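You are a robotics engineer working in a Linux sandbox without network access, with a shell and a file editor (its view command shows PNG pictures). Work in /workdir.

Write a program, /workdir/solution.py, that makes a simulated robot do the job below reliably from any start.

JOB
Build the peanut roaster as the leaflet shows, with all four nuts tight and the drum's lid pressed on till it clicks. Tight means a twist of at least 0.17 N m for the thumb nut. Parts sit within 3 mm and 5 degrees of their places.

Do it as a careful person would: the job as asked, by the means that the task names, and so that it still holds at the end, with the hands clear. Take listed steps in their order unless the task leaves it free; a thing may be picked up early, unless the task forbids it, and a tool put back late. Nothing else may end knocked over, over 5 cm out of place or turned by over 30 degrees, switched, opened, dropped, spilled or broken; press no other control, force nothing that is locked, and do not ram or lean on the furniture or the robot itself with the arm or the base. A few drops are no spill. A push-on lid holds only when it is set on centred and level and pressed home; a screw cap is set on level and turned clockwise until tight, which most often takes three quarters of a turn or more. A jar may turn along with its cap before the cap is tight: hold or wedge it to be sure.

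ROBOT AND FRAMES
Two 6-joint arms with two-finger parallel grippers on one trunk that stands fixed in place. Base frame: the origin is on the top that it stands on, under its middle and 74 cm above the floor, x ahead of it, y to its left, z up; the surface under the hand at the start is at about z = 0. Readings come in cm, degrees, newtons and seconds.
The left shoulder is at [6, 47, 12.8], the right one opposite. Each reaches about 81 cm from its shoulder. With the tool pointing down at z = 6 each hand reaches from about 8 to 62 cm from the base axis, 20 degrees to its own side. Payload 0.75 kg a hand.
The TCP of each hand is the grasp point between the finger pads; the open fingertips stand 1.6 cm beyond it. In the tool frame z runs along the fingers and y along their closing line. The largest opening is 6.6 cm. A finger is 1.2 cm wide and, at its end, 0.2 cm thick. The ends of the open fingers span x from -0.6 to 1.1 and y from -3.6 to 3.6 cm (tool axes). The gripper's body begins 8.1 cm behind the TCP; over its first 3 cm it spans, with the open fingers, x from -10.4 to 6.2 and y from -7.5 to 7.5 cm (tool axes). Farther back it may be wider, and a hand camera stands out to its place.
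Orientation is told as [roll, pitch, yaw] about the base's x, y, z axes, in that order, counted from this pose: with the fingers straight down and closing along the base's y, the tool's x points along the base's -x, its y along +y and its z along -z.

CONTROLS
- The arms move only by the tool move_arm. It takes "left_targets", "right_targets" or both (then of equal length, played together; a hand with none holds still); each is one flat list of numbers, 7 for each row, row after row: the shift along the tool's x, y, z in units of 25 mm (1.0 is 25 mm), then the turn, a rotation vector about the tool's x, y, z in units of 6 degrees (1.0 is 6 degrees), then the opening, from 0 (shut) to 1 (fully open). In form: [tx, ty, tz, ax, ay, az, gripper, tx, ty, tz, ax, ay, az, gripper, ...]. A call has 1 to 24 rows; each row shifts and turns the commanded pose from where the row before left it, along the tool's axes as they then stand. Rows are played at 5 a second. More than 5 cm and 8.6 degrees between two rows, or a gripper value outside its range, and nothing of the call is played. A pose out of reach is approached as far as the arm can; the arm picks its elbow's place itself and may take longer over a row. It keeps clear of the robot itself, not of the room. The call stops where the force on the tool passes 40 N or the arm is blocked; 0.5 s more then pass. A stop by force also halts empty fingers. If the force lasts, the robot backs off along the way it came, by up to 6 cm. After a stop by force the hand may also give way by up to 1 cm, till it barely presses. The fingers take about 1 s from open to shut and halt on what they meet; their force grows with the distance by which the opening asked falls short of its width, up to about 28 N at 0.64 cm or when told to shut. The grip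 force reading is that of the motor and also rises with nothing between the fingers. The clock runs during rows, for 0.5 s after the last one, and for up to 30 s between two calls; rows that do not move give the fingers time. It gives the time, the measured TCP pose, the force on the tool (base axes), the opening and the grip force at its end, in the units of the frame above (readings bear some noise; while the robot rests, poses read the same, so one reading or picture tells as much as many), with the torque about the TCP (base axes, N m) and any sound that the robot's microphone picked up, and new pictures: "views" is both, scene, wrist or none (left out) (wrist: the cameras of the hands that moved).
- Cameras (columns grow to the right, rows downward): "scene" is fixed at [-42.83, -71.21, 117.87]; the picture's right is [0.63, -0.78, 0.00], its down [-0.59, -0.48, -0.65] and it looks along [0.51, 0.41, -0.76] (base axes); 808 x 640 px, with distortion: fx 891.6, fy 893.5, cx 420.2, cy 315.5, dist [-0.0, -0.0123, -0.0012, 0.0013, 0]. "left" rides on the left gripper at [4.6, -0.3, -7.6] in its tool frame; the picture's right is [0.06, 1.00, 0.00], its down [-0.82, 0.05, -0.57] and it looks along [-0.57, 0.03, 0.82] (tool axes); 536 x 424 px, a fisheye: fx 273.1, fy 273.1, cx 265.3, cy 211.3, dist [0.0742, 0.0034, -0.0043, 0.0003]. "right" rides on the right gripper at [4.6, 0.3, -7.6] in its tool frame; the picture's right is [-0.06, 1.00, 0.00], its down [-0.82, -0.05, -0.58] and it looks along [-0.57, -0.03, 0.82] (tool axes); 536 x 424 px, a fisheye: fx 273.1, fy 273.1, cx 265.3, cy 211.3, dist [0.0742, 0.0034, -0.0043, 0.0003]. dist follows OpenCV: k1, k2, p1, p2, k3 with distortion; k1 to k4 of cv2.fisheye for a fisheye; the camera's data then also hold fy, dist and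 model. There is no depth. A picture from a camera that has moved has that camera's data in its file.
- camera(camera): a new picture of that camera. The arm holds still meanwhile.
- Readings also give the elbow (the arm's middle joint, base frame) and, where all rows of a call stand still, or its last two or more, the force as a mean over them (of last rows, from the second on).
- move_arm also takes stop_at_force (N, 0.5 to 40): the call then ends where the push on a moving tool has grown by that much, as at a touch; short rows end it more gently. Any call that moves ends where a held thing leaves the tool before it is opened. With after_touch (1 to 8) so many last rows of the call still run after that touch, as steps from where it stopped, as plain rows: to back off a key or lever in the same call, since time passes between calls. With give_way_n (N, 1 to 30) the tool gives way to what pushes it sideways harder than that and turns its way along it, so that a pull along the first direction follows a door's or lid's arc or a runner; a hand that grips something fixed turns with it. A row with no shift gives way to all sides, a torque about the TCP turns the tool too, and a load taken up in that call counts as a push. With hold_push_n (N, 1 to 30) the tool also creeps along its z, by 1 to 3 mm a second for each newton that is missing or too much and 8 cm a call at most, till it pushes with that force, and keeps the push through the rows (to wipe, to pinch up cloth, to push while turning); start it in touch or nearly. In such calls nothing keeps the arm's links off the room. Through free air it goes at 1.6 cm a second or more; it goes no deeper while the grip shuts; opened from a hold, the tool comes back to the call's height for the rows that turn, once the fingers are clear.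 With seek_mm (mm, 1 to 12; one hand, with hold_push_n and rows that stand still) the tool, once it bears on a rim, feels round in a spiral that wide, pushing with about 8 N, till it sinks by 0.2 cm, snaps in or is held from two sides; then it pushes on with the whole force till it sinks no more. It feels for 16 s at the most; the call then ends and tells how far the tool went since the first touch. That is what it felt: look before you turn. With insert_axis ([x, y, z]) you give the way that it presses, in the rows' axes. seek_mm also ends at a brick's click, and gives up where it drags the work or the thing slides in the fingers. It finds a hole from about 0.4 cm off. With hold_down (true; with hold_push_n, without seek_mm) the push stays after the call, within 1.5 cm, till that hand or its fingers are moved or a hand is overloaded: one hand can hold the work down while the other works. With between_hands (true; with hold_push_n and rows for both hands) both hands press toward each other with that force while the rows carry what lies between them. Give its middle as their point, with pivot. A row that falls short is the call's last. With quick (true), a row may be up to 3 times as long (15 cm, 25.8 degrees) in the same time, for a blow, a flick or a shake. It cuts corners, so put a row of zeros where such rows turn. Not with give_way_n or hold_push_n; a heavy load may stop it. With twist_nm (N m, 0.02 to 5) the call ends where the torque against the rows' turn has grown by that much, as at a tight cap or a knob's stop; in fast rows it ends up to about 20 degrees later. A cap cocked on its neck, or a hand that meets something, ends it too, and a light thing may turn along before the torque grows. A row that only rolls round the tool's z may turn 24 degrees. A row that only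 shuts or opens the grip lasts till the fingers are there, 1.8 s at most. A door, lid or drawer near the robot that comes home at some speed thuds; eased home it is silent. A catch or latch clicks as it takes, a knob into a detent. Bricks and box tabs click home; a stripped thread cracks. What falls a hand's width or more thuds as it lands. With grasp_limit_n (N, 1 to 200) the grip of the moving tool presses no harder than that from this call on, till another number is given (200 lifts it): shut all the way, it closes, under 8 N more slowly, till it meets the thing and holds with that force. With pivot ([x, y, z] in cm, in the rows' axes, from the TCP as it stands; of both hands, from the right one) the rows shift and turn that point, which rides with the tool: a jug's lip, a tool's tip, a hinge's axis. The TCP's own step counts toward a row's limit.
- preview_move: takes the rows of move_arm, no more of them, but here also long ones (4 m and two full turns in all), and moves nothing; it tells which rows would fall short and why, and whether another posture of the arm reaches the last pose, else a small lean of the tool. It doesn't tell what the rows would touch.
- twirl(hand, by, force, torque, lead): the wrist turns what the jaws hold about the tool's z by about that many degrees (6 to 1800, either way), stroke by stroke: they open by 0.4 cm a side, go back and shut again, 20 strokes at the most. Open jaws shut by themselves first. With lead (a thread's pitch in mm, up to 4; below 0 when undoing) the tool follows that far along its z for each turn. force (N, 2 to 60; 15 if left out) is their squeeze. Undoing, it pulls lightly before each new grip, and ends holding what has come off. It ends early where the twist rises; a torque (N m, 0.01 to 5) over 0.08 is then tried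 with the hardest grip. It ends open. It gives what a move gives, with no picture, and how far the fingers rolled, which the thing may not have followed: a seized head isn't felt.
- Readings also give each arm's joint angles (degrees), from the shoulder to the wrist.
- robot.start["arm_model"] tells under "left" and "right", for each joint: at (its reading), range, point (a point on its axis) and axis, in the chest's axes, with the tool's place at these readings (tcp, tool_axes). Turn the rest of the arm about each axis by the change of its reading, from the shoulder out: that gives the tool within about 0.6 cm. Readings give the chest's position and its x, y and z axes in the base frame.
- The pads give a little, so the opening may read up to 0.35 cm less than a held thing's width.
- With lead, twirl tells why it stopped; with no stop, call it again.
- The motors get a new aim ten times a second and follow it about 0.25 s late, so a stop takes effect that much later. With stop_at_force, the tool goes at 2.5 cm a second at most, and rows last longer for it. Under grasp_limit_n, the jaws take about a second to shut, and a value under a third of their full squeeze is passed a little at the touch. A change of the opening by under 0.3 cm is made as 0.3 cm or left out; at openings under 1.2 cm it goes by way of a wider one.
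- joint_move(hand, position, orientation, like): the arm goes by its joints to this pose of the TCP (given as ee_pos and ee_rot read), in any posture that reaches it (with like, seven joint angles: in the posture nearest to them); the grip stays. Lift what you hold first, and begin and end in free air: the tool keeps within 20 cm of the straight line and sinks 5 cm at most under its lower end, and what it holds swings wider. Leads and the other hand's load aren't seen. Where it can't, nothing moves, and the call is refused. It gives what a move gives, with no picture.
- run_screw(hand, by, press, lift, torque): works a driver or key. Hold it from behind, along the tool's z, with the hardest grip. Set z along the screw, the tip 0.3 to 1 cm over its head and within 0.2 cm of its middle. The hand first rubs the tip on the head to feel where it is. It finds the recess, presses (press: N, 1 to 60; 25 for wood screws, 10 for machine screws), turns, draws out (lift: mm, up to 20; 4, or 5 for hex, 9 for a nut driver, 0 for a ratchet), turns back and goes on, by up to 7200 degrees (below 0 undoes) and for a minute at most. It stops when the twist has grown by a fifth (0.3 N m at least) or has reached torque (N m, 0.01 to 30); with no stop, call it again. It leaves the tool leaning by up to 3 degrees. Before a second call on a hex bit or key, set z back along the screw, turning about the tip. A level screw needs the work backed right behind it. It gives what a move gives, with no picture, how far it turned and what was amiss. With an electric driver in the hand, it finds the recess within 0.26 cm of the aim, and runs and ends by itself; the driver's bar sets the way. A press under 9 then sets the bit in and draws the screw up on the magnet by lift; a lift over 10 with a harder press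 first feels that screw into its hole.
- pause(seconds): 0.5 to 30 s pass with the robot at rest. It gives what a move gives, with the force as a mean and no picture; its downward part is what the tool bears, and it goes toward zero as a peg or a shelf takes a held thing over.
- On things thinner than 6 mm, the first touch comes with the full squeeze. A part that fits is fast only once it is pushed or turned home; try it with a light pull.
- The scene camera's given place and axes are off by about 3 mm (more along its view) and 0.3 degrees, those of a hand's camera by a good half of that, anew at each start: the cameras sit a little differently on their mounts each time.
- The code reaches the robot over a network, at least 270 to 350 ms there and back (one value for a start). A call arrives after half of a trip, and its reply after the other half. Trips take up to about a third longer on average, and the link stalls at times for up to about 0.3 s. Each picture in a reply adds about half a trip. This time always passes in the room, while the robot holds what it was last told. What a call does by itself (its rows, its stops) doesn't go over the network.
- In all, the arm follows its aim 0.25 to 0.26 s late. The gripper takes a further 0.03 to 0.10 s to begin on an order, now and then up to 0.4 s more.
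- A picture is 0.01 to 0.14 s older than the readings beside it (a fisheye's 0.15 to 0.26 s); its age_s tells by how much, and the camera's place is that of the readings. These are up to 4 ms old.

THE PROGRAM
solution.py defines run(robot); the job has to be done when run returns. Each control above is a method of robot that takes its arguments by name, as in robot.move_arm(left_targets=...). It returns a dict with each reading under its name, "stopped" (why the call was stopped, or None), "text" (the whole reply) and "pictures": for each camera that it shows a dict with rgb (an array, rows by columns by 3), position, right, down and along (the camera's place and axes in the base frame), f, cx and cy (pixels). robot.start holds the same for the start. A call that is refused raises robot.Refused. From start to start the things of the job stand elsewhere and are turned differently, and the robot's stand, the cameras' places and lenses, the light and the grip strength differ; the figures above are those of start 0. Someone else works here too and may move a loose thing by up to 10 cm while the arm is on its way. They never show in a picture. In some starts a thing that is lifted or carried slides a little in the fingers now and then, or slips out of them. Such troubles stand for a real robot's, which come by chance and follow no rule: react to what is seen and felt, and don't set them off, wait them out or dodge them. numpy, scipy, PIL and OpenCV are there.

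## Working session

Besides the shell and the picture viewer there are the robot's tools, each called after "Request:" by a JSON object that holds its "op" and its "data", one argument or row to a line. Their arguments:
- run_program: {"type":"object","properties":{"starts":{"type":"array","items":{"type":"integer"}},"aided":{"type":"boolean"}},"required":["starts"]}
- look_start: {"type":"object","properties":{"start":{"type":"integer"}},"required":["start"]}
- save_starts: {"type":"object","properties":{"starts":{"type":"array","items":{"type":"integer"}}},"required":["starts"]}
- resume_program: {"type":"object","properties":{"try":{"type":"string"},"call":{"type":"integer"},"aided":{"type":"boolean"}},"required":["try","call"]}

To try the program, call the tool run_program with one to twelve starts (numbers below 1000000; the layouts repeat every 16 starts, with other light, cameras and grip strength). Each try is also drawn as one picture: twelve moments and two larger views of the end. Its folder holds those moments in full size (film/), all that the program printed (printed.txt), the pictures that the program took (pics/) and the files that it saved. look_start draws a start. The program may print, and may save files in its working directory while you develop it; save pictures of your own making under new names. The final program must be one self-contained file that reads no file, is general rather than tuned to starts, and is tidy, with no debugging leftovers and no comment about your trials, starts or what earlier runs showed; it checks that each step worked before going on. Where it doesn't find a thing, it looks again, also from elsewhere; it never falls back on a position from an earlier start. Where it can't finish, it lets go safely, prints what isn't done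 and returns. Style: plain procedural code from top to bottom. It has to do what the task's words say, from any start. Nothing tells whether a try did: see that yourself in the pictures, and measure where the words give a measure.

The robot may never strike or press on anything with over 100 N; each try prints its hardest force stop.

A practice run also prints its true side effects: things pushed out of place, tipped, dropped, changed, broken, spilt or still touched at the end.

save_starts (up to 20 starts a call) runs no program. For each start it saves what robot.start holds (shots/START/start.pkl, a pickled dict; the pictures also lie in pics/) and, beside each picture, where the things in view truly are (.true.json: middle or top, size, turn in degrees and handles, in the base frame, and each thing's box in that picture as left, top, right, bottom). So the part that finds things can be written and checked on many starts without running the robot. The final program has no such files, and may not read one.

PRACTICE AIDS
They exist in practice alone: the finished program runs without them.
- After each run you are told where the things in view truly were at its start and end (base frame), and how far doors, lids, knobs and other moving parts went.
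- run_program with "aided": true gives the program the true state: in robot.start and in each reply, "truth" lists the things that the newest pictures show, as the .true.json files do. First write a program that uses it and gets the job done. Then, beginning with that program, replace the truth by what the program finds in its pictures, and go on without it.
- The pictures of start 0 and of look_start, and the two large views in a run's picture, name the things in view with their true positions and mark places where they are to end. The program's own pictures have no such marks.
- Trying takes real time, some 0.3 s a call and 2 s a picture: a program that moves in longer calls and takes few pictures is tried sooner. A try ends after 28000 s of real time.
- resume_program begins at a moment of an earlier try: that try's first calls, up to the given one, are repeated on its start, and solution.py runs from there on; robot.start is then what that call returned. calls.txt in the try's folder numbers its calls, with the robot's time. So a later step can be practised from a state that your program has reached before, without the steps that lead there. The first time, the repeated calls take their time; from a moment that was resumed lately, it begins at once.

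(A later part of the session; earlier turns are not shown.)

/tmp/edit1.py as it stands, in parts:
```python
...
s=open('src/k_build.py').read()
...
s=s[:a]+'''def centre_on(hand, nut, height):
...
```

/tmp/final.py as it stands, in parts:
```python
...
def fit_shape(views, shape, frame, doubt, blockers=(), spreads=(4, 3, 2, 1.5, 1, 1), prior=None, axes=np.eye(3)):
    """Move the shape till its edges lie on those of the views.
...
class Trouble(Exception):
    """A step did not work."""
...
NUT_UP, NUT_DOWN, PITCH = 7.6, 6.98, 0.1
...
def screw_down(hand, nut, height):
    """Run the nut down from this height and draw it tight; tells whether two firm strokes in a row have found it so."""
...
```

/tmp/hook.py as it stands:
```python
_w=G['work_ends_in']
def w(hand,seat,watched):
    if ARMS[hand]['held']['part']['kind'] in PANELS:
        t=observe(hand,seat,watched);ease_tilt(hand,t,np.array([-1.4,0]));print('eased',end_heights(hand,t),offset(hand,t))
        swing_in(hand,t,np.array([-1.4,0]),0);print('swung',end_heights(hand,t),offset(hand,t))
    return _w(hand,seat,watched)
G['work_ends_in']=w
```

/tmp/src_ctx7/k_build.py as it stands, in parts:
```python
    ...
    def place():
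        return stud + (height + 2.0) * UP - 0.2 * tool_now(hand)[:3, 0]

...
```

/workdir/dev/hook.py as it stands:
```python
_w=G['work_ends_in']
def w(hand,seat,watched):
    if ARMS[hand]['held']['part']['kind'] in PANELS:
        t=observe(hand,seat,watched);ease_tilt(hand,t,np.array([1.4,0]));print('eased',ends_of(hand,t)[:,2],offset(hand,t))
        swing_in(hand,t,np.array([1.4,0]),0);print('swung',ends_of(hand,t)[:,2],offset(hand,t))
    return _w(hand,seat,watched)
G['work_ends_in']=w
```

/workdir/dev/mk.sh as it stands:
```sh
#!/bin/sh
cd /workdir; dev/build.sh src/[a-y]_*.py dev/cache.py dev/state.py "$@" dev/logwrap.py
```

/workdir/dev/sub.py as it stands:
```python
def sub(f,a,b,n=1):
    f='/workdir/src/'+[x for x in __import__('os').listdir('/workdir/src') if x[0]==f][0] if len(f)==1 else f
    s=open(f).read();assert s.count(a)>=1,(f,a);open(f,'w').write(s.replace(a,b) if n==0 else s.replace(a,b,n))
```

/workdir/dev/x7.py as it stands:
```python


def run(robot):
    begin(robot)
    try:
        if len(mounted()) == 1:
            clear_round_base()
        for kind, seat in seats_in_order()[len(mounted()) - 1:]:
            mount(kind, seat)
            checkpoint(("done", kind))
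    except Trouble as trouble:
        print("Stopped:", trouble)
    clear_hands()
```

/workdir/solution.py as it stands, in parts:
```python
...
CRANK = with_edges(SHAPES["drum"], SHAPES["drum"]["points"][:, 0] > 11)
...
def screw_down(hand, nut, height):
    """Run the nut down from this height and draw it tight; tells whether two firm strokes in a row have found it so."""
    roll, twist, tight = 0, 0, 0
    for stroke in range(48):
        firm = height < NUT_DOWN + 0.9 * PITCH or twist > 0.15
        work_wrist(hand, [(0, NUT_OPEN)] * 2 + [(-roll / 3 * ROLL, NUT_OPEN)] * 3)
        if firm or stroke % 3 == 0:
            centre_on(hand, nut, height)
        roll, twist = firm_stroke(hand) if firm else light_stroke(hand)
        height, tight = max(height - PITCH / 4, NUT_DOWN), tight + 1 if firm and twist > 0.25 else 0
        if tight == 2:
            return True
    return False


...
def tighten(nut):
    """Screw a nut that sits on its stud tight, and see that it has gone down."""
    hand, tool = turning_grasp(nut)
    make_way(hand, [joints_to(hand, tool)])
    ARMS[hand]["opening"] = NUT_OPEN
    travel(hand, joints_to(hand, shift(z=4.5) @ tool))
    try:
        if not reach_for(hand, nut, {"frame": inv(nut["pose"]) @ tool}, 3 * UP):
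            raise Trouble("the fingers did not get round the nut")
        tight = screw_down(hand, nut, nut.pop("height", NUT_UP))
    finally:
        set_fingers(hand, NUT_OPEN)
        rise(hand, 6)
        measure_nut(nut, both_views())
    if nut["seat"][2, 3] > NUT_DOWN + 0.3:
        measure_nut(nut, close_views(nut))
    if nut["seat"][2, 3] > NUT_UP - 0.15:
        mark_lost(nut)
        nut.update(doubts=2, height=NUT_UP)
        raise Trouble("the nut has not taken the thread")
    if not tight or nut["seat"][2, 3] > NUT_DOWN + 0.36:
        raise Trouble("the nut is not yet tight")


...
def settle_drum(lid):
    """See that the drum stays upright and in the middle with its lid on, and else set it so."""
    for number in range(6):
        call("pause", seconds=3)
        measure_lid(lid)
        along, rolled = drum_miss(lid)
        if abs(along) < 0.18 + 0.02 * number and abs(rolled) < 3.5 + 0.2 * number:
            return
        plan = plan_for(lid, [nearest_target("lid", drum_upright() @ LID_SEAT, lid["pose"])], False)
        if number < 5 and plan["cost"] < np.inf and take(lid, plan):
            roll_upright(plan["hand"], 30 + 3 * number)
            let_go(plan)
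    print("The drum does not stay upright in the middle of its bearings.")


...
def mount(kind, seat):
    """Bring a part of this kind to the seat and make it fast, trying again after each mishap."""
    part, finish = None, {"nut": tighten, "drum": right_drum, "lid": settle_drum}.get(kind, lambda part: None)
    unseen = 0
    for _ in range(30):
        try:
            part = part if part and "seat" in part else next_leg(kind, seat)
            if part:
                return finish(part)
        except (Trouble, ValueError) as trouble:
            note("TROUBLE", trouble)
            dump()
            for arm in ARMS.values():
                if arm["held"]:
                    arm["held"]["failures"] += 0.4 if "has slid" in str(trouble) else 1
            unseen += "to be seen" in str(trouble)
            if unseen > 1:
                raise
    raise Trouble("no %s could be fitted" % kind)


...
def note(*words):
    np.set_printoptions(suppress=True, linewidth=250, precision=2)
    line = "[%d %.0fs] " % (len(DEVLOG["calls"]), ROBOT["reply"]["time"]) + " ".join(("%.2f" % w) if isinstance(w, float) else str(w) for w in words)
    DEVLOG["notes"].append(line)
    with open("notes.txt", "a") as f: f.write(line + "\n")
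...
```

```bash
cd /workdir && sed -n '1,4p;220,226p' runs/030_start59/calls.txt | cut -c1-260; python dev/final.py /tmp/final_test.py; awk 'length>140{print FILENAME": "FNR": "$0}' /tmp/final_test.py; sed -n 1,30p /tmp/final_test.py; grep -n "print(" /tmp/final_test.py
```

```text
1 3.0 s move_arm
2 6.5 s move_arm
3 7.0 s camera
4 9.1 s move_arm
220 409.2 s move_arm
221 410.5 s move_arm
222 411.8 s move_arm
223 413.1 s move_arm
224 414.4 s move_arm
225 416.6 s move_arm
226 417.0 s camera
unused globals []
2975 lines; longest 148 over 140: 2 []
/tmp/final_test.py: 1569:         take_costs = np.minimum(costs.min(axis=0), [30 if grasp["final"] else 40 for grasp in choices]) + [grasp["cost"] for grasp in choices]
/tmp/final_test.py: 2673:     return max(frames, key=lambda frame: max(fit_shape(views, CRANK, frame, (0.1, 0.1, 0.1, 1, 0.5, 0.5), blockers, (2, 1.5, 1, 1))["score"], 0.25))
"""Builds the peanut roaster: pan, grate bars, panels, bridges, thumb nuts, bearings, drum and lid.

Both hands first look over the table. Models of the parts are fitted to these pictures, which also calibrates the arms.
Each part is then picked up, measured in the fingers, felt into its seat while the other hand watches, and checked there.
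After a mishap the part is looked for anew and the step is tried again.
"""
import itertools

import cv2
import numpy as np
from scipy.optimize import least_squares
from scipy.spatial import ConvexHull
from scipy.spatial.transform import Rotation

# ---------------------------------------------------------------- poses
# Lengths are in cm, angles in degrees, poses are 4 x 4 matrices.

UP = np.array([0.0, 0.0, 1.0])
inv = np.linalg.inv
norm = np.linalg.norm


def pose(place=(0, 0, 0), turn=None):
    result = np.eye(4)
    result[:3, 3] = place
    if turn is not None:
        result[:3, :3] = turn
    return result


2771:    print("The drum does not stay upright in the middle of its bearings.")
2960:                print("While clearing the %s hand: %s." % (hand, trouble))
2973:        print("Stopped because %s. Not done: %s." % (trouble, ", ".join(kind for kind, _ in steps)))
```

```bash
cd /workdir && cat > /tmp/e5.py <<'E'
exec(open('dev/sub.py').read())
sub('k','''    return max(frames, key=lambda frame: max(fit_shape(views, CRANK, frame, (0.1, 0.1, 0.1, 1, 0.5, 0.5), blockers, (2, 1.5, 1, 1))["score"], 0.25))
''','''    scores = [fit_shape(views, CRANK, frame, (0.1, 0.1, 0.1, 1, 0.5, 0.5), blockers, (2, 1.5, 1, 1))["score"] for frame in frames]
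    return frames[int(scores[1] > max(scores[0], 0.25))]
''')
sub('h','''[30 if grasp["final"] else 40 for grasp in choices]) + [grasp["cost"] for grasp in choices]
''','''[30 if grasp["final"] else 40 for grasp in choices])
        take_costs += [grasp["cost"] for grasp in choices]
''')
sub('k','draw it tight; tells whether two firm strokes in a row have found it so."""','draw it tight; gives the twist once two firm strokes in a row have found it so."""')
sub('k','''        if tight == 2:
            return True
    return False''','''        if tight == 2:
            return twist
    return None''')
sub('k','tight = screw_down(hand, nut, nut.pop','twist = screw_down(hand, nut, nut.pop')
sub('k','''    if not tight or nut["seat"][2, 3] > NUT_DOWN + 0.36:
        raise Trouble("the nut is not yet tight")
''','''    if not twist or nut["seat"][2, 3] > NUT_DOWN + 0.36:
        raise Trouble("the nut is not yet tight")
    print("A nut is down and tight, at %.2f N m." % twist)
''')
sub('k','''abs(rolled) < 3.5 + 0.2 * number:
''','''abs(rolled) < 3.5 + 0.2 * number:
            print("The lid has clicked home; the drum lies %.1f mm and %.0f degrees from its place." % (10 * abs(along), abs(rolled)))
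''')
sub('k','''            note("TROUBLE", trouble)
''','''            note("TROUBLE", trouble)
            print("Mishap: %s." % trouble)
''')
E
python /tmp/e5.py; dev/mk.sh dev/x7.py; (timeout 550 python dev/mock.py 7 /workdir/dev/hook.py | tail -12 | cut -c1-150; grep -c RESULT /tmp/mock/notes.txt); python dev/final.py solution.py; cp solution.py cache/final_v1.py; cp -r src cache/src_v1
```

```text
3134 solution.py
eased [4.59 5.29] [ 0.1   0.    4.94  0.    2.41 -0.  ]
swung [4.2  4.95] [ 0.14  0.15  4.57  0.64  2.58 -0.88]
eased [4.61 5.31] [ 0.1  -0.01  4.96 -0.    3.75  0.01]
swung [3.25 3.79] [ 0.17  0.13  3.52 -1.13  2.9  -1.39]
eased [4.6 5.3] [ 0.1  -0.01  4.95 -0.01  3.75  0.  ]
swung [4.25 4.95] [ 0.17  0.13  4.6   0.01  3.74 -1.4 ]
A nut is down and tight, at 0.40 N m.
A nut is down and tight, at 0.40 N m.
A nut is down and tight, at 0.40 N m.
A nut is down and tight, at 0.40 N m.
The drum does not stay upright in the middle of its bearings.
real 66 cpu 86
18
unused globals []
2980 lines; longest 140 over 140: 0 []
```

Request:
{"op": "run_program", "data": {
  "starts": [64,65,66,67,68,69,70,71,72,73],
  "aided": false
}}

```text
start 64: the program ran to its end; ended at 2307 s after 1264 calls; force stops 0; side effects: none; picture: runs/031_start64/film.png
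truly, at the start (base frame, cm): roaster base middle [31.5, -2.0, 4.1], turned -90.0 degrees; ash pan middle [32.7, 45.4, 1.7], turned 82.0 degrees; grate bar middle [35.3, -18.5, 1.0], turned -14.0 degrees; grate bar middle [26.4, -44.2, 2.0], turned 29.0 degrees; grate bar middle [23.8, -18.3, 1.0], turned -152.0 degrees; grate bar middle [20.4, -35.0, 1.0], turned -90.0 degrees; long side panel middle [42.0, -22.4, 3.6], turned 0.0 degrees; short end panel middle [43.0, -30.0, 3.6], turned 0.0 degrees; red bridge middle [28.5, -55.0, 3.0], turned 62.0 degrees; brass bearing middle [30.6, 13.9, 2.4], turned -4.0 degrees; long side panel middle [42.0, -26.2, 3.6], turned 0.0 degrees; short end panel middle [43.0, -33.8, 3.6], turned 0.0 degrees; red bridge middle [43.2, -40.5, 4.0], turned 106.0 degrees; brass bearing middle [35.2, 17.0, 2.4], turned -90.0 degrees; roasting drum middle [46.5, 26.9, 7.6], turned -90.0 degrees; thumb nut middle [25.9, 16.9, 1.8], turned 33.0 degrees
truly, at the end (base frame, cm): roaster base middle [31.4, -2.0, 4.1], turned -90.0 degrees; ash pan middle [31.5, -2.1, 2.0], turned -89.0 degrees; grate bar middle [31.5, -6.9, 3.0], turned -179.0 degrees; grate bar middle [31.4, 2.8, 3.0], turned -179.0 degrees; grate bar middle [31.5, -3.6, 3.0], turned -179.0 degrees; grate bar middle [31.5, -0.5, 3.0], turned 1.0 degrees; long side panel middle [37.3, -2.0, 3.6], turned 90.0 degrees; short end panel middle [31.4, 6.7, 3.6], turned -180.0 degrees; red bridge middle [31.6, -10.8, 9.2], turned 90.0 degrees; brass bearing middle [31.6, -10.8, 11.4], turned 91.0 degrees; long side panel middle [25.7, -2.1, 3.6], turned 90.0 degrees; short end panel middle [31.5, -10.8, 3.6], turned 0.0 degrees; red bridge middle [31.5, 6.8, 9.2], turned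 -90.0 degrees; brass bearing middle [31.4, 6.8, 11.4], turned -90.0 degrees; roasting drum middle [31.5, -5.3, 11.1], turned -89.0 degrees; thumb nut middle [25.6, 6.7, 7.7], turned 154.0 degrees
A nut is down and tight, at 0.42 N m.
Mishap: the nut slipped out.
Mishap: the right arm did not arrive: stopped in row 1 (left hand): the held thing left the tool; the commanded pose is now the measured one.
Mishap: the nut slipped out.
A nut is down and tight, at 0.49 N m.
A nut is down and tight, at 0.37 N m.
A nut is down and tight, at 0.43 N m.
The lid has clicked home; the drum lies 1.3 mm and 2 degrees from its place.

start 65: the program ran to its end; ended at 1969 s after 1121 calls; force stops 0; side effects: none; picture: runs/031_start65/film.png
truly, at the start (base frame, cm): roaster base middle [30.6, 3.0, 4.1], turned -89.0 degrees; ash pan middle [36.0, 47.9, 1.9], turned -93.0 degrees; grate bar middle [23.7, -39.4, 2.0], turned -20.0 degrees; grate bar middle [27.4, -14.4, 1.7], turned 61.0 degrees; grate bar middle [15.3, -14.7, 1.0], turned -50.0 degrees; grate bar middle [19.9, -30.8, 1.2], turned -41.0 degrees; long side panel middle [42.0, -17.4, 3.6], turned 0.0 degrees; short end panel middle [43.0, -25.0, 3.6], turned 0.0 degrees; red bridge middle [33.8, -48.8, 3.0], turned 66.0 degrees; brass bearing middle [15.8, 25.4, 1.4], turned 145.0 degrees; long side panel middle [42.0, -21.2, 3.6], turned 0.0 degrees; short end panel middle [43.0, -28.8, 3.6], turned 0.0 degrees; red bridge middle [46.0, -34.3, 4.0], turned -96.0 degrees; brass bearing middle [35.2, 22.0, 2.4], turned -90.0 degrees; roasting drum middle [46.5, 31.9, 7.6], turned -90.0 degrees; thumb nut middle [19.4, 45.2, 0.8], turned -114.0 degrees
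truly, at the end (base frame, cm): roaster base middle [30.7, 3.0, 4.1], turned -89.0 degrees; ash pan middle [30.7, 3.1, 2.0], turned 91.0 degrees; grate bar middle [30.7, 4.7, 3.0], turned -179.0 degrees; grate bar middle [30.9, -1.7, 3.0], turned 1.0 degrees; grate bar middle [30.7, 1.5, 3.0], turned -179.0 degrees; grate bar middle [30.7, 7.9, 3.0], turned 1.0 degrees; long side panel middle [36.4, 3.2, 3.6], turned 91.0 degrees; red bridge middle [31.0, -5.8, 9.2], turned 91.0 degrees; brass bearing middle [30.6, 12.0, 11.4], turned -89.0 degrees; long side panel middle [24.8, 2.9, 3.6], turned 91.0 degrees; short end panel middle [30.9, -5.7, 3.6], turned 1.0 degrees; red bridge middle [30.6, 11.9, 9.2], turned 91.0 degrees; brass bearing middle [31.0, -5.9, 11.4], turned -89.0 degrees; roasting drum middle [30.9, 0.2, 11.1], turned -89.0 degrees; thumb nut middle [36.3, 12.0, 7.7], turned -151.0 degrees; thumb nut middle [24.7, 11.7, 7.7], turned 70.0 degrees
A nut is down and tight, at 0.43 N m.
A nut is down and tight, at 0.36 N m.
A nut is down and tight, at 0.31 N m.
A nut is down and tight, at 0.48 N m.
The lid has clicked home; the drum lies 1.8 mm and 3 degrees from its place.

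start 66: the program ran to its end; ended at 1955 s after 1150 calls; force stops 0; side effects: none; picture: runs/031_start66/film.png
truly, at the start (base frame, cm): roaster base middle [30.8, 3.0, 4.1], turned -89.0 degrees; ash pan middle [35.6, 36.9, 2.0], turned 96.0 degrees; grate bar middle [44.2, -39.0, 2.0], turned 166.0 degrees; grate bar middle [33.4, -37.5, 2.0], turned 97.0 degrees; grate bar middle [22.2, -11.1, 1.0], turned -164.0 degrees; grate bar middle [16.8, -23.9, 1.0], turned -47.0 degrees; long side panel middle [42.0, -17.3, 3.6], turned 0.0 degrees; short end panel middle [43.0, -25.0, 3.6], turned 0.0 degrees; red bridge middle [26.3, -30.5, 4.0], turned -16.0 degrees; brass bearing middle [42.8, 11.3, 1.4], turned 33.0 degrees; long side panel middle [42.0, -21.2, 3.6], turned 0.0 degrees; short end panel middle [43.0, -28.8, 3.6], turned 0.0 degrees; red bridge middle [51.6, -47.2, 0.9], turned 88.0 degrees; brass bearing middle [35.2, 22.0, 2.4], turned -90.0 degrees; roasting drum middle [46.5, 31.9, 7.6], turned -90.0 degrees; thumb nut middle [32.1, 17.9, 1.8], turned 63.0 degrees
truly, at the end (base frame, cm): roaster base middle [30.8, 3.0, 4.1], turned -89.0 degrees; ash pan middle [30.8, 2.9, 2.0], turned 91.0 degrees; grate bar middle [30.7, 7.7, 3.0], turned 1.0 degrees; grate bar middle [30.9, 4.5, 3.0], turned 1.0 degrees; grate bar middle [31.0, -1.9, 3.0], turned -179.0 degrees; grate bar middle [30.8, 1.3, 3.0], turned -179.0 degrees; long side panel middle [36.6, 3.1, 3.6], turned 91.0 degrees; short end panel middle [30.7, 11.8, 3.6], turned 1.0 degrees; red bridge middle [30.6, 11.8, 9.2], turned -89.0 degrees; brass bearing middle [30.7, 11.8, 11.4], turned 91.0 degrees; long side panel middle [25.0, 2.9, 3.6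], turned 91.0 degrees; short end panel middle [31.0, -5.8, 3.6], turned 1.0 degrees; red bridge middle [31.0, -5.8, 9.2], turned 91.0 degrees; brass bearing middle [31.0, -5.8, 11.4], turned -89.0 degrees; roasting drum middle [30.9, -0.1, 11.1], turned -89.0 degrees; thumb nut middle [25.2, -5.9, 7.7], turned -126.0 degrees
A nut is down and tight, at 0.44 N m.
A nut is down and tight, at 0.33 N m.
A nut is down and tight, at 0.31 N m.
A nut is down and tight, at 0.45 N m.
The lid has clicked home; the drum lies 0.3 mm and 3 degrees from its place.

start 67: the program ran to its end; ended at 2056 s after 1083 calls; force stops 0; side effects: none; picture: runs/031_start67/film.png
truly, at the start (base frame, cm): roaster base middle [30.0, -2.1, 4.1], turned -89.0 degrees; ash pan middle [28.9, 45.8, 1.7], turned 118.0 degrees; grate bar middle [26.3, -19.4, 0.4], turned -178.0 degrees; grate bar middle [16.7, -4.8, 1.0], turned -130.0 degrees; grate bar middle [27.2, -40.2, 2.0], turned 125.0 degrees; grate bar middle [26.1, -16.0, 1.0], turned 1.0 degrees; long side panel middle [42.0, -22.4, 3.6], turned 0.0 degrees; short end panel middle [43.0, -30.0, 3.6], turned 0.0 degrees; red bridge middle [37.8, -59.7, 3.0], turned 23.0 degrees; brass bearing middle [19.6, 32.5, 1.9], turned -89.0 degrees; long side panel middle [42.0, -26.2, 3.6], turned 0.0 degrees; short end panel middle [43.0, -33.8, 3.6], turned 0.0 degrees; red bridge middle [46.3, -42.2, 4.0], turned 121.0 degrees; brass bearing middle [35.2, 17.0, 2.4], turned -90.0 degrees; roasting drum middle [46.5, 26.9, 7.6], turned -90.0 degrees; thumb nut middle [26.0, 11.0, 1.0], turned 121.0 degrees
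truly, at the end (base frame, cm): roaster base middle [30.0, -2.2, 4.1], turned -89.0 degrees; ash pan middle [29.9, -2.3, 2.0], turned -89.0 degrees; grate bar middle [29.8, -0.6, 3.0], turned -179.0 degrees; grate bar middle [29.8, 2.5, 3.0], turned 0.0 degrees; grate bar middle [30.0, -3.8, 3.0], turned -179.0 degrees; grate bar middle [29.9, -7.1, 3.0], turned 1.0 degrees; long side panel middle [35.7, -2.1, 3.6], turned 91.0 degrees; short end panel middle [29.9, 6.6, 3.6], turned -179.0 degrees; red bridge middle [30.2, -11.1, 9.2], turned 91.0 degrees; brass bearing middle [29.9, 6.6, 11.4], turned 91.0 degrees; long side panel middle [24.2, -2.3, 3.6], turned 91.0 degrees; short end panel middle [30.1, -11.0, 3.6], turned 1.0 degrees; red bridge middle [29.9, 6.6, 9.2], turned -90.0 degrees; brass bearing middle [30.2, -11.1, 11.4], turned 91.0 degrees; roasting drum middle [30.1, -5.3, 11.1], turned -89.0 degrees; thumb nut middle [24.0, 6.5, 7.7], turned 114.0 degrees
Mishap: the bar lies where it cannot be taken.
A nut is down and tight, at 0.40 N m.
A nut is down and tight, at 0.42 N m.
Mishap: the left arm did not arrive: stopped in row 11 (left hand): the arm was blocked (upper arm on something outside); the commanded pose is now the measured one.
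A nut is down and tight, at 0.45 N m.
A nut is down and tight, at 0.30 N m.
The lid has clicked home; the drum lies 1.3 mm and 3 degrees from its place.

start 68: the program ran to its end; ended at 2038 s after 1195 calls; force stops 0; side effects: none; picture: runs/031_start68/film.png
truly, at the start (base frame, cm): roaster base middle [32.2, 0.3, 4.1], turned -87.0 degrees; ash pan middle [35.2, 38.8, 2.0], turned -90.0 degrees; grate bar middle [26.5, -40.2, 2.0], turned 35.0 degrees; grate bar middle [19.0, -23.6, 1.6], turned -137.0 degrees; grate bar middle [47.9, -47.2, 1.0], turned 164.0 degrees; grate bar middle [18.2, -13.5, 1.0], turned 6.0 degrees; long side panel middle [42.0, -17.4, 3.6], turned 0.0 degrees; short end panel middle [43.0, -25.0, 3.6], turned 0.0 degrees; red bridge middle [39.7, -33.7, 4.0], turned -85.0 degrees; brass bearing middle [18.9, 37.4, 1.4], turned 88.0 degrees; long side panel middle [42.0, -21.2, 3.6], turned 0.0 degrees; short end panel middle [43.0, -28.8, 3.6], turned 0.0 degrees; red bridge middle [48.5, -38.1, 4.0], turned -94.0 degrees; brass bearing middle [35.2, 22.0, 2.4], turned -90.0 degrees; roasting drum middle [46.5, 31.9, 7.6], turned -90.0 degrees; thumb nut middle [34.1, 50.5, 0.8], turned -9.0 degrees
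truly, at the end (base frame, cm): roaster base middle [32.3, 0.4, 4.1], turned -87.0 degrees; ash pan middle [32.3, 0.3, 2.0], turned -87.0 degrees; grate bar middle [32.3, 2.0, 3.0], turned -177.0 degrees; grate bar middle [32.4, -1.2, 3.0], turned -177.0 degrees; grate bar middle [32.0, 5.1, 3.0], turned 3.0 degrees; grate bar middle [32.6, -4.4, 3.0], turned 4.0 degrees; long side panel middle [38.1, 0.8, 3.6], turned 93.0 degrees; short end panel middle [31.7, 9.2, 3.6], turned -177.0 degrees; red bridge middle [31.8, 9.1, 9.2], turned -87.0 degrees; brass bearing middle [31.8, 9.1, 11.4], turned -87.0 degrees; long side panel middle [26.5, 0.1, 3.6], turned 93.0 degrees; short end panel middle [32.8, -8.4, 3.6], turned 3.0 degrees; red bridge middle [32.8, -8.4, 9.2], turned -87.0 degrees; brass bearing middle [32.8, -8.4, 11.4], turned 93.0 degrees; roasting drum middle [32.5, -2.7, 11.1], turned -87.0 degrees; thumb nut middle [25.9, 8.8, 7.7], turned -63.0 degrees
Mishap: the long did not go in.
A nut is down and tight, at 0.41 N m.
A nut is down and tight, at 0.36 N m.
Mishap: the nut was not where it had been seen.
A nut is down and tight, at 0.32 N m.
A nut is down and tight, at 0.50 N m.
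The lid has clicked home; the drum lies 0.8 mm and 1 degrees from its place.

start 69: the program ran to its end; ended at 1846 s after 1108 calls; force stops 0; side effects: none; picture: runs/031_start69/film.png
truly, at the start (base frame, cm): roaster base middle [31.5, 4.3, 4.1], turned -88.0 degrees; ash pan middle [35.2, 40.0, 2.0], turned -92.0 degrees; grate bar middle [21.7, -36.1, 2.1], turned -113.0 degrees; grate bar middle [16.3, -25.0, 1.0], turned 94.0 degrees; grate bar middle [26.4, -12.3, 1.0], turned 144.0 degrees; grate bar middle [49.4, -44.9, 1.0], turned 17.0 degrees; long side panel middle [41.0, -17.9, 3.6], turned 2.0 degrees; short end panel middle [42.2, -25.4, 3.6], turned 2.0 degrees; red bridge middle [42.0, -34.7, 4.0], turned -88.0 degrees; brass bearing middle [23.8, 52.3, 1.4], turned 72.0 degrees; long side panel middle [41.1, -21.7, 3.6], turned 2.0 degrees; short end panel middle [42.3, -29.2, 3.6], turned 2.0 degrees; red bridge middle [32.4, -38.2, 4.0], turned -177.0 degrees; brass bearing middle [34.6, 23.2, 2.4], turned -92.0 degrees; roasting drum middle [46.2, 32.7, 7.6], turned -92.0 degrees; thumb nut middle [29.0, 27.1, 1.8], turned -158.0 degrees
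truly, at the end (base frame, cm): roaster base middle [31.5, 4.3, 4.1], turned -88.0 degrees; ash pan middle [31.6, 4.2, 2.0], turned -88.0 degrees; grate bar middle [31.5, 5.8, 3.0], turned 2.0 degrees; grate bar middle [31.6, 2.6, 3.0], turned -178.0 degrees; grate bar middle [31.7, -0.5, 3.0], turned 2.0 degrees; grate bar middle [31.5, 9.0, 3.0], turned 2.0 degrees; long side panel middle [37.3, 4.5, 3.6], turned 92.0 degrees; short end panel middle [31.2, 13.0, 3.6], turned 2.0 degrees; red bridge middle [31.3, 13.1, 9.2], turned -88.0 degrees; brass bearing middle [31.2, 13.2, 11.4], turned 92.0 degrees; long side panel middle [25.7, 4.1, 3.6], turned 92.0 degrees; short end panel middle [31.8, -4.5, 3.6], turned 2.0 degrees; red bridge middle [31.9, -4.6, 9.2], turned 92.0 degrees; brass bearing middle [31.8, -4.6, 11.4], turned -88.0 degrees; roasting drum middle [31.7, 1.1, 11.1], turned -88.0 degrees; thumb nut middle [37.0, 13.3, 7.7], turned -166.0 degrees
Mishap: the bar slipped out.
A nut is down and tight, at 0.34 N m.
A nut is down and tight, at 0.41 N m.
A nut is down and tight, at 0.35 N m.
A nut is down and tight, at 0.40 N m.
The lid has clicked home; the drum lies 1.3 mm and 2 degrees from its place.

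start 70: the program ran to its end; ended at 2007 s after 1163 calls; force stops 0; side effects: none; picture: runs/031_start70/film.png
truly, at the start (base frame, cm): roaster base middle [31.5, 3.0, 4.1], turned -90.0 degrees; ash pan middle [35.2, 38.8, 2.0], turned -90.0 degrees; grate bar middle [26.8, -13.1, 1.3], turned 141.0 degrees; grate bar middle [45.2, -47.3, 1.0], turned -42.0 degrees; grate bar middle [30.3, -37.5, 2.0], turned 83.0 degrees; grate bar middle [26.7, -29.7, 2.0], turned 0.0 degrees; long side panel middle [42.0, -17.4, 3.6], turned 0.0 degrees; short end panel middle [43.0, -25.0, 3.6], turned 0.0 degrees; red bridge middle [42.5, -34.3, 4.0], turned -90.0 degrees; brass bearing middle [43.8, 11.8, 1.4], turned -19.0 degrees; long side panel middle [42.0, -21.2, 3.6], turned 0.0 degrees; short end panel middle [43.0, -28.8, 3.6], turned 0.0 degrees; red bridge middle [42.5, -39.9, 4.0], turned -90.0 degrees; brass bearing middle [35.2, 22.0, 2.4], turned -90.0 degrees; roasting drum middle [56.7, 36.6, 5.6], turned 18.0 degrees; thumb nut middle [16.5, 31.5, 0.8], turned 176.0 degrees
truly, at the end (base frame, cm): roaster base middle [31.5, 3.0, 4.1], turned -90.0 degrees; ash pan middle [31.6, 3.0, 2.0], turned -90.0 degrees; grate bar middle [31.6, -1.8, 3.0], turned 0.0 degrees; grate bar middle [31.5, 7.8, 3.0], turned -180.0 degrees; grate bar middle [31.5, 4.6, 3.0], turned -180.0 degrees; grate bar middle [31.5, 1.4, 3.0], turned -180.0 degrees; long side panel middle [37.3, 3.1, 3.6], turned 90.0 degrees; red bridge middle [31.6, 11.9, 9.2], turned 90.0 degrees; brass bearing middle [31.5, -5.8, 11.4], turned 89.0 degrees; long side panel middle [25.7, 3.0, 3.6], turned 90.0 degrees; short end panel middle [31.5, -5.7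, 3.6], turned 0.0 degrees; red bridge middle [31.4, -5.8, 9.2], turned -91.0 degrees; brass bearing middle [31.6, 11.8, 11.4], turned -90.0 degrees; roasting drum middle [31.5, -0.1, 11.1], turned -90.0 degrees; thumb nut middle [25.7, -5.8, 7.7], turned 66.0 degrees; thumb nut middle [37.3, -5.8, 7.7], turned 145.0 degrees
Mishap: the bar slipped out.
Mishap: the short has slid in the fingers.
Mishap: the nut has slid in the fingers.
A nut is down and tight, at 0.48 N m.
A nut is down and tight, at 0.33 N m.
A nut is down and tight, at 0.46 N m.
A nut is down and tight, at 0.37 N m.
The lid has clicked home; the drum lies 0.1 mm and 2 degrees from its place.

start 71: the program ran to its end; ended at 1994 s after 1124 calls; force stops 0; side effects: none; picture: runs/031_start71/film.png
truly, at the start (base frame, cm): roaster base middle [35.1, 1.0, 4.1], turned -93.0 degrees; ash pan middle [35.2, 38.8, 2.0], turned -90.0 degrees; grate bar middle [17.1, -21.8, 0.4], turned 98.0 degrees; grate bar middle [22.4, -37.1, 2.0], turned 30.0 degrees; grate bar middle [19.0, -11.8, 1.0], turned -165.0 degrees; grate bar middle [23.9, -29.5, 2.0], turned -12.0 degrees; long side panel middle [41.4, -20.7, 3.6], turned -12.0 degrees; short end panel middle [40.8, -28.4, 3.6], turned -12.0 degrees; red bridge middle [45.3, -38.3, 4.0], turned -110.0 degrees; brass bearing middle [18.8, 37.9, 1.4], turned 145.0 degrees; long side panel middle [40.6, -24.4, 3.6], turned -12.0 degrees; short end panel middle [40.0, -32.1, 3.6], turned -12.0 degrees; red bridge middle [40.2, -45.4, 4.0], turned 103.0 degrees; brass bearing middle [35.2, 22.0, 2.4], turned -90.0 degrees; roasting drum middle [51.7, 40.6, 5.2], turned 114.0 degrees; thumb nut middle [25.8, 21.2, 1.8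], turned 150.0 degrees
truly, at the end (base frame, cm): roaster base middle [35.2, 1.0, 4.1], turned -93.0 degrees; ash pan middle [35.2, 0.9, 2.0], turned 87.0 degrees; grate bar middle [35.5, 5.7, 3.0], turned -3.0 degrees; grate bar middle [35.3, 2.5, 3.0], turned 177.0 degrees; grate bar middle [35.0, -3.9, 3.0], turned 177.0 degrees; grate bar middle [35.1, -0.7, 3.0], turned 177.0 degrees; long side panel middle [41.0, 0.7, 3.6], turned 87.0 degrees; short end panel middle [35.7, 9.7, 3.6], turned 177.0 degrees; red bridge middle [35.7, 9.8, 9.2], turned 87.0 degrees; brass bearing middle [35.7, 9.8, 11.4], turned 86.0 degrees; long side panel middle [29.4, 1.3, 3.6], turned 87.0 degrees; short end panel middle [34.8, -7.8, 3.6], turned -3.0 degrees; red bridge middle [34.6, -7.8, 9.2], turned 88.0 degrees; brass bearing middle [34.6, -7.8, 11.4], turned -93.0 degrees; roasting drum middle [35.0, -2.2, 11.1], turned -93.0 degrees; thumb nut middle [28.9, -7.5, 7.7], turned 51.0 degrees
Mishap: the left arm did not arrive: stopped in row 1 (right hand): the held thing left the tool; the commanded pose is now the measured one.
Mishap: the bridge slipped out.
A nut is down and tight, at 0.43 N m.
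A nut is down and tight, at 0.33 N m.
A nut is down and tight, at 0.42 N m.
A nut is down and tight, at 0.42 N m.
The lid has clicked home; the drum lies 0.1 mm and 1 degrees from its place.

start 72: the program ran to its end; ended at 2352 s after 1309 calls; force stops 0; side effects: none; picture: runs/031_start72/film.png
truly, at the start (base frame, cm): roaster base middle [31.5, 3.0, 4.1], turned -90.0 degrees; ash pan middle [35.2, 38.8, 2.0], turned -90.0 degrees; grate bar middle [19.0, -17.9, 0.4], turned -89.0 degrees; grate bar middle [16.1, -22.6, 1.0], turned 82.0 degrees; grate bar middle [30.9, -10.3, 1.0], turned -2.0 degrees; grate bar middle [25.9, -28.7, 2.0], turned -2.0 degrees; long side panel middle [41.6, -16.9, 3.6], turned -2.0 degrees; short end panel middle [42.4, -24.5, 3.6], turned -2.0 degrees; red bridge middle [32.5, -48.5, 3.0], turned -76.0 degrees; brass bearing middle [27.2, 50.0, 1.1], turned 2.0 degrees; long side panel middle [41.5, -20.7, 3.6], turned -2.0 degrees; short end panel middle [42.2, -28.3, 3.6], turned -2.0 degrees; red bridge middle [24.3, -34.9, 4.0], turned 104.0 degrees; brass bearing middle [35.2, 22.0, 2.4], turned -90.0 degrees; roasting drum middle [46.5, 31.9, 7.6], turned -90.0 degrees; thumb nut middle [33.2, 50.1, 0.8], turned -5.0 degrees
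truly, at the end (base frame, cm): roaster base middle [31.5, 3.0, 4.1], turned -90.0 degrees; ash pan middle [31.6, 2.9, 2.0], turned -90.0 degrees; grate bar middle [31.5, 7.7, 3.0], turned 180.0 degrees; grate bar middle [31.5, 1.4, 3.0], turned 0.0 degrees; grate bar middle [31.7, -1.8, 3.0], turned 0.0 degrees; grate bar middle [31.5, 4.6, 3.0], turned -180.0 degrees; long side panel middle [37.3, 3.1, 3.6], turned 90.0 degrees; short end panel middle [31.6, 11.8, 3.6], turned 0.0 degrees; red bridge middle [31.5, -5.8, 9.2], turned -90.0 degrees; brass bearing middle [31.7, 11.8, 11.4], turned 89.0 degrees; long side panel middle [25.8, 3.0, 3.6], turned 90.0 degrees; short end panel middle [31.5, -5.7, 3.6], turned 0.0 degrees; red bridge middle [31.6, 11.8, 9.2], turned -90.0 degrees; brass bearing middle [31.4, -5.8, 11.4], turned -91.0 degrees; roasting drum middle [31.4, 0.0, 11.1], turned -91.0 degrees; thumb nut middle [25.7, 11.8, 7.7], turned -98.0 degrees
Mishap: the bar was not where it had been seen.
A nut is down and tight, at 0.38 N m.
Mishap: the nut slipped out.
A nut is down and tight, at 0.37 N m.
A nut is down and tight, at 0.47 N m.
A nut is down and tight, at 0.47 N m.
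Mishap: the bearing slipped out.
Mishap: the bearing has slid in the fingers.
Mishap: the bearing slipped out.
The lid has clicked home; the drum lies 1.1 mm and 0 degrees from its place.

start 73: the program ran to its end; ended at 1996 s after 1138 calls; force stops 0; side effects: none; picture: runs/031_start73/film.png
truly, at the start (base frame, cm): roaster base middle [30.2, 0.3, 4.1], turned -95.0 degrees; ash pan middle [33.1, 43.2, 2.0], turned 78.0 degrees; grate bar middle [17.8, -0.3, 1.0], turned 75.0 degrees; grate bar middle [42.1, 6.5, 1.0], turned -75.0 degrees; grate bar middle [18.5, -22.0, 1.6], turned -148.0 degrees; grate bar middle [23.0, -41.2, 2.0], turned -165.0 degrees; long side panel middle [42.1, -22.6, 3.6], turned -9.0 degrees; short end panel middle [41.9, -30.2, 3.6], turned -9.0 degrees; red bridge middle [39.9, -39.3, 4.0], turned -99.0 degrees; brass bearing middle [38.7, 17.7, 2.4], turned -146.0 degrees; long side panel middle [41.5, -26.3, 3.6], turned -9.0 degrees; short end panel middle [41.3, -34.0, 3.6], turned -9.0 degrees; red bridge middle [36.9, -45.4, 4.0], turned 99.0 degrees; brass bearing middle [35.3, 21.9, 2.4], turned -89.0 degrees; roasting drum middle [55.8, 42.9, 4.2], turned 117.0 degrees; thumb nut middle [19.5, 46.0, 1.0], turned 4.0 degrees
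truly, at the end (base frame, cm): roaster base middle [30.3, 0.4, 4.1], turned -95.0 degrees; ash pan middle [30.3, 0.4, 2.0], turned -95.0 degrees; grate bar middle [30.0, -4.3, 3.0], turned -5.0 degrees; grate bar middle [30.1, -1.2, 3.0], turned 175.0 degrees; grate bar middle [30.5, 2.1, 3.0], turned -5.0 degrees; grate bar middle [30.8, 5.2, 3.0], turned -5.0 degrees; long side panel middle [36.1, 0.0, 3.6], turned 85.0 degrees; short end panel middle [31.0, 9.2, 3.6], turned -5.0 degrees; red bridge middle [31.1, 9.2, 9.2], turned -95.0 degrees; brass bearing middle [29.7, -8.3, 11.4], turned -95.0 degrees; long side panel middle [24.5, 0.9, 3.6], turned 85.0 degrees; short end panel middle [29.6, -8.4, 3.6], turned -5.0 degrees; red bridge middle [29.6, -8.3, 9.2], turned 85.0 degrees; brass bearing middle [31.1, 9.3, 11.4], turned -95.0 degrees; roasting drum middle [30.2, -2.6, 11.1], turned -95.0 degrees; thumb nut middle [25.2, 9.7, 7.7], turned 168.0 degrees
A nut is down and tight, at 0.41 N m.
A nut is down and tight, at 0.43 N m.
A nut is down and tight, at 0.31 N m.
A nut is down and tight, at 0.42 N m.
Mishap: the lid was not where it had been seen.
The lid has clicked home; the drum lies 0.6 mm and 0 degrees from its place.
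```

```bash
cd /workdir; cmp solution.py cache/final_v1.py && echo same; ls runs/031_start67 runs/031_start67/film; ls runs/031_start67/pics | wc -l; cat runs/031_start67/printed.txt | cut -c1-200; ls runs/031_start67/pics | tail -4; cat runs/031_start67/pics/$(ls runs/031_start67/pics | grep json | tail -1) | tr -d ' \n' | cut -c1-600; echo; sed -n '1,115p' src/h_plan.py
```

```text
same
runs/031_start67:
calls.txt
film
film.png
pics
printed.txt
solution.py

runs/031_start67/film:
00_0s.png
01_47s.png
02_122s.png
03_196s.png
04_341s.png
05_515s.png
06_838s.png
07_1025s.png
08_1266s.png
09_1501s.png
10_1751s.png
11_2056s.png
674
Mishap: the bar lies where it cannot be taken.
A nut is down and tight, at 0.40 N m.
A nut is down and tight, at 0.42 N m.
Mishap: the left arm did not arrive: stopped in row 11 (left hand): the arm was blocked (upper arm on something outside); the commanded pose is now the measured one.
A nut is down and tight, at 0.45 N m.
A nut is down and tight, at 0.30 N m.
The lid has clicked home; the drum lies 1.3 mm and 3 degrees from its place.
993_left.json
993_left.png
995_left.json
995_left.png
{"position":[20.06,6.47,16.41],"right":[-0.0497,0.9974,0.0521],"down":[0.8206,0.0111,0.5713],"along":[0.5692,0.0711,-0.8191],"f":273.1,"cx":265.3,"cy":211.3,"fy":273.1,"dist":[0.0742,0.0034,-0.0043,0.0003],"model":"fisheye","age_s":0.21}



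# ---------------------------------------------------------------- room and routes

PARK = np.array([10.0, -15, 105, 0, 90, 0])
CHANCE = np.random.default_rng(0)


def other_hand(hand):
    return HANDS[1 - HANDS.index(hand)]


def body_of(thing):
    return body(SHAPES[thing["kind"]], thing["pose"])


def middle_of(thing):
    return apply(thing["pose"], SHAPES[thing["kind"]]["middle"])


def known_but(*things):
    return [thing for thing in WORLD["things"] if not thing.get("lost") and not any(thing is other for other in things)]


def arm_bodies(hand, q):
    """The arm at these joint readings, with what it holds."""
    arm = ARMS[hand]
    tool = true_tool(arm["errors"], hand, q)
    bodies = hand_bodies(tool, max(arm["opening"], arm["held"]["width"] if arm["held"] else 0)) + link_bodies(hand, q)
    return bodies + ([body(SHAPES[arm["held"]["part"]["kind"]], tool @ arm["held"]["grip"])] if arm["held"] else [])


def surroundings(*leave_out):
    """Everything but the arms, what they hold and the things to leave out."""
    leave_out += tuple(arm["held"]["part"] for arm in ARMS.values() if arm["held"])
    fixed = [(TABLE, np.eye(4)), (BACK_WALL, np.eye(4)), (POLE, np.eye(4)), (WALL, shift(y=WORLD["wall"]))]
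    fixed += [(ARM_FOOT, shift(*SHOULDERS[hand][:2])) for hand in HANDS]
    return [body(*item) for item in fixed] + [body_of(thing) for thing in known_but(*leave_out)]


def obstacles_for(hand):
    return surroundings() + arm_bodies(other_hand(hand), read_joints(other_hand(hand)))


def strain(hand, tools):
    """How awkward these tool poses are for the arm; endless where it cannot take them."""
    q, lean = joints_to(hand, tools), np.arccos(np.clip(-tools[..., 2, 2], -1, 1))
    near_limits = np.exp((JOINT_LOW - q) / 7) + np.exp((q - JOINT_HIGH) / 7)
    cost = lean ** 2 + near_limits @ [1, 1, 2, 1, 2, 1] + (q[..., 3] / 120) ** 2 + (q[..., 5] / 300) ** 2
    room = body_room(hand, tools)
    return np.where(within_reach(hand, q) & (room > -0.5), cost + np.exp(-np.abs(wall_room(hand, q))) + 4 * np.exp(-room), np.inf)


def lifted(hand, q, height):
    """Joint readings that have the tool so much higher, nearer to the shoulder or farther from it where that is needed."""
    tool = true_tool(ARMS[hand]["errors"], hand, q)
    inward = unit((SHOULDERS[hand] - tool[:3, 3]) * [1, 1, 0])
    pulls = sorted(np.arange(-np.ceil(1.5 * height), 1.5 * height), key=abs)
    higher = joints_to(hand, np.array([shift(*(height * UP + pull * inward)) @ tool for pull in pulls]))
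    return next(iter(higher[within_reach(hand, higher) & (np.abs(higher - q).max(axis=1) < 70)]), q)


def is_clear(hand, corners, obstacles, margin, end_margins):
    """Whether the way through the corners keeps its distance, which may be less near its ends."""
    steps = [corners[0]] + short_rows(hand, corners[0], corners[1:], stride=max(1.5, margin), turn=8)
    tools = np.array([tool_at(hand, q) for q in steps])
    wall, foot = wall_room(hand, np.array(steps)), body_room(hand, tools)
    if wall.min() < min(wall[0], 0.1) - 0.1 or foot.min() < min(foot[0], foot[-1], 1.7) - 0.2:
        return False
    gone = np.r_[0, np.cumsum(norm(np.diff(tools[:, :3, 3], axis=0), axis=1))]
    needs = np.minimum(margin, np.minimum(0.6 * end_margins[0] + 0.15 * gone, 0.6 * end_margins[1] + 0.15 * (gone[-1] - gone)))
    order = np.argsort(np.arange(len(steps)) % 4, kind="stable")
    return all(clearance(arm_bodies(hand, steps[i]), obstacles, needs[i]) >= needs[i] for i in order)


def steps_off(hand, q, obstacles, margin, end_margin):
    """Joint readings in more open space to which the arm can go straight from q: lifted, drawn back or to a side."""
    tool, room = true_tool(ARMS[hand]["errors"], hand, q), clearance(arm_bodies(hand, q), obstacles, 1)
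    places = [lifted(hand, q, height) for height in (3, 5, 7, 9, 11, 14)]
    for way in [-tool[:3, 2]] + [unit(spin(z=yaw)[:3, 0] + slope * UP) for yaw in range(0, 360, 45) for slope in (0.4, 1.5)]:
        first, *farther = joints_to(hand, np.array([shift(*distance * way) @ tool for distance in (0.6, 5, 10)]))
        if clearance(arm_bodies(hand, first), obstacles, 1) > room - 0.1:
            places += [place for place in farther if within_reach(hand, place) and np.abs(place - q).max() < 70]
    return [place for place in places if is_clear(hand, [q, place], obstacles, margin, (end_margin, 99))] or [q]


def ways_between(hand, ends, obstacles, margin, end_margins):
    """Corners to try between the two ends of a way, the plainest first."""
    yield []
    for heights in ((4, 4), (8, 8), (4, 12), (12, 4), (14, 14), (22, 22)):
        yield [lifted(hand, q, height) for q, height in zip(ends, heights)]
    exits = [steps_off(hand, q, obstacles, margin, end_margin) for q, end_margin in zip(ends, end_margins)]
    for number in range(18 if margin > 1 else 90):
        first, last = (CHANCE.choice(places) for places in exits)
        middle = (sum(ends) + PARK * SIGNS[hand] * 2) / 4 + CHANCE.normal(size=6) * [15, 12, 12, 20, 20, 20]
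        middle = np.clip(middle, JOINT_LOW + 3, JOINT_HIGH - 3)
        unrolled = [np.r_[middle[:3], end[3], middle[4], end[5]] for end in (first, last)]
        yield [first, *([], [middle], unrolled)[number % 3], last]


def route(hand, goal):
    """Corners of a free way for the arm to the joint readings goal; after a bump it keeps farther off."""
    start, obstacles = read_joints(hand), obstacles_for(hand)
    leaving, arriving = (clearance(arm_bodies(hand, q), obstacles, 3) for q in (start, goal))
    for margin in (3.0 + min(WORLD["bumps"], 4), 1.5, 0.8) if arriving > 0 else ():
        end_margins = min(leaving, 2 * leaving - 0.3) - 0.4 * (leaving < 0.4 and margin < 1), arriving
        for way in ways_between(hand, (start, goal), obstacles, margin, end_margins):
            if is_clear(hand, [start] + way + [goal], obstacles, margin, end_margins):
                return way + [goal]
    raise Trouble("no free way for the %s arm" % hand)


# ---------------------------------------------------------------- grasps

LIFT = 5.0
```

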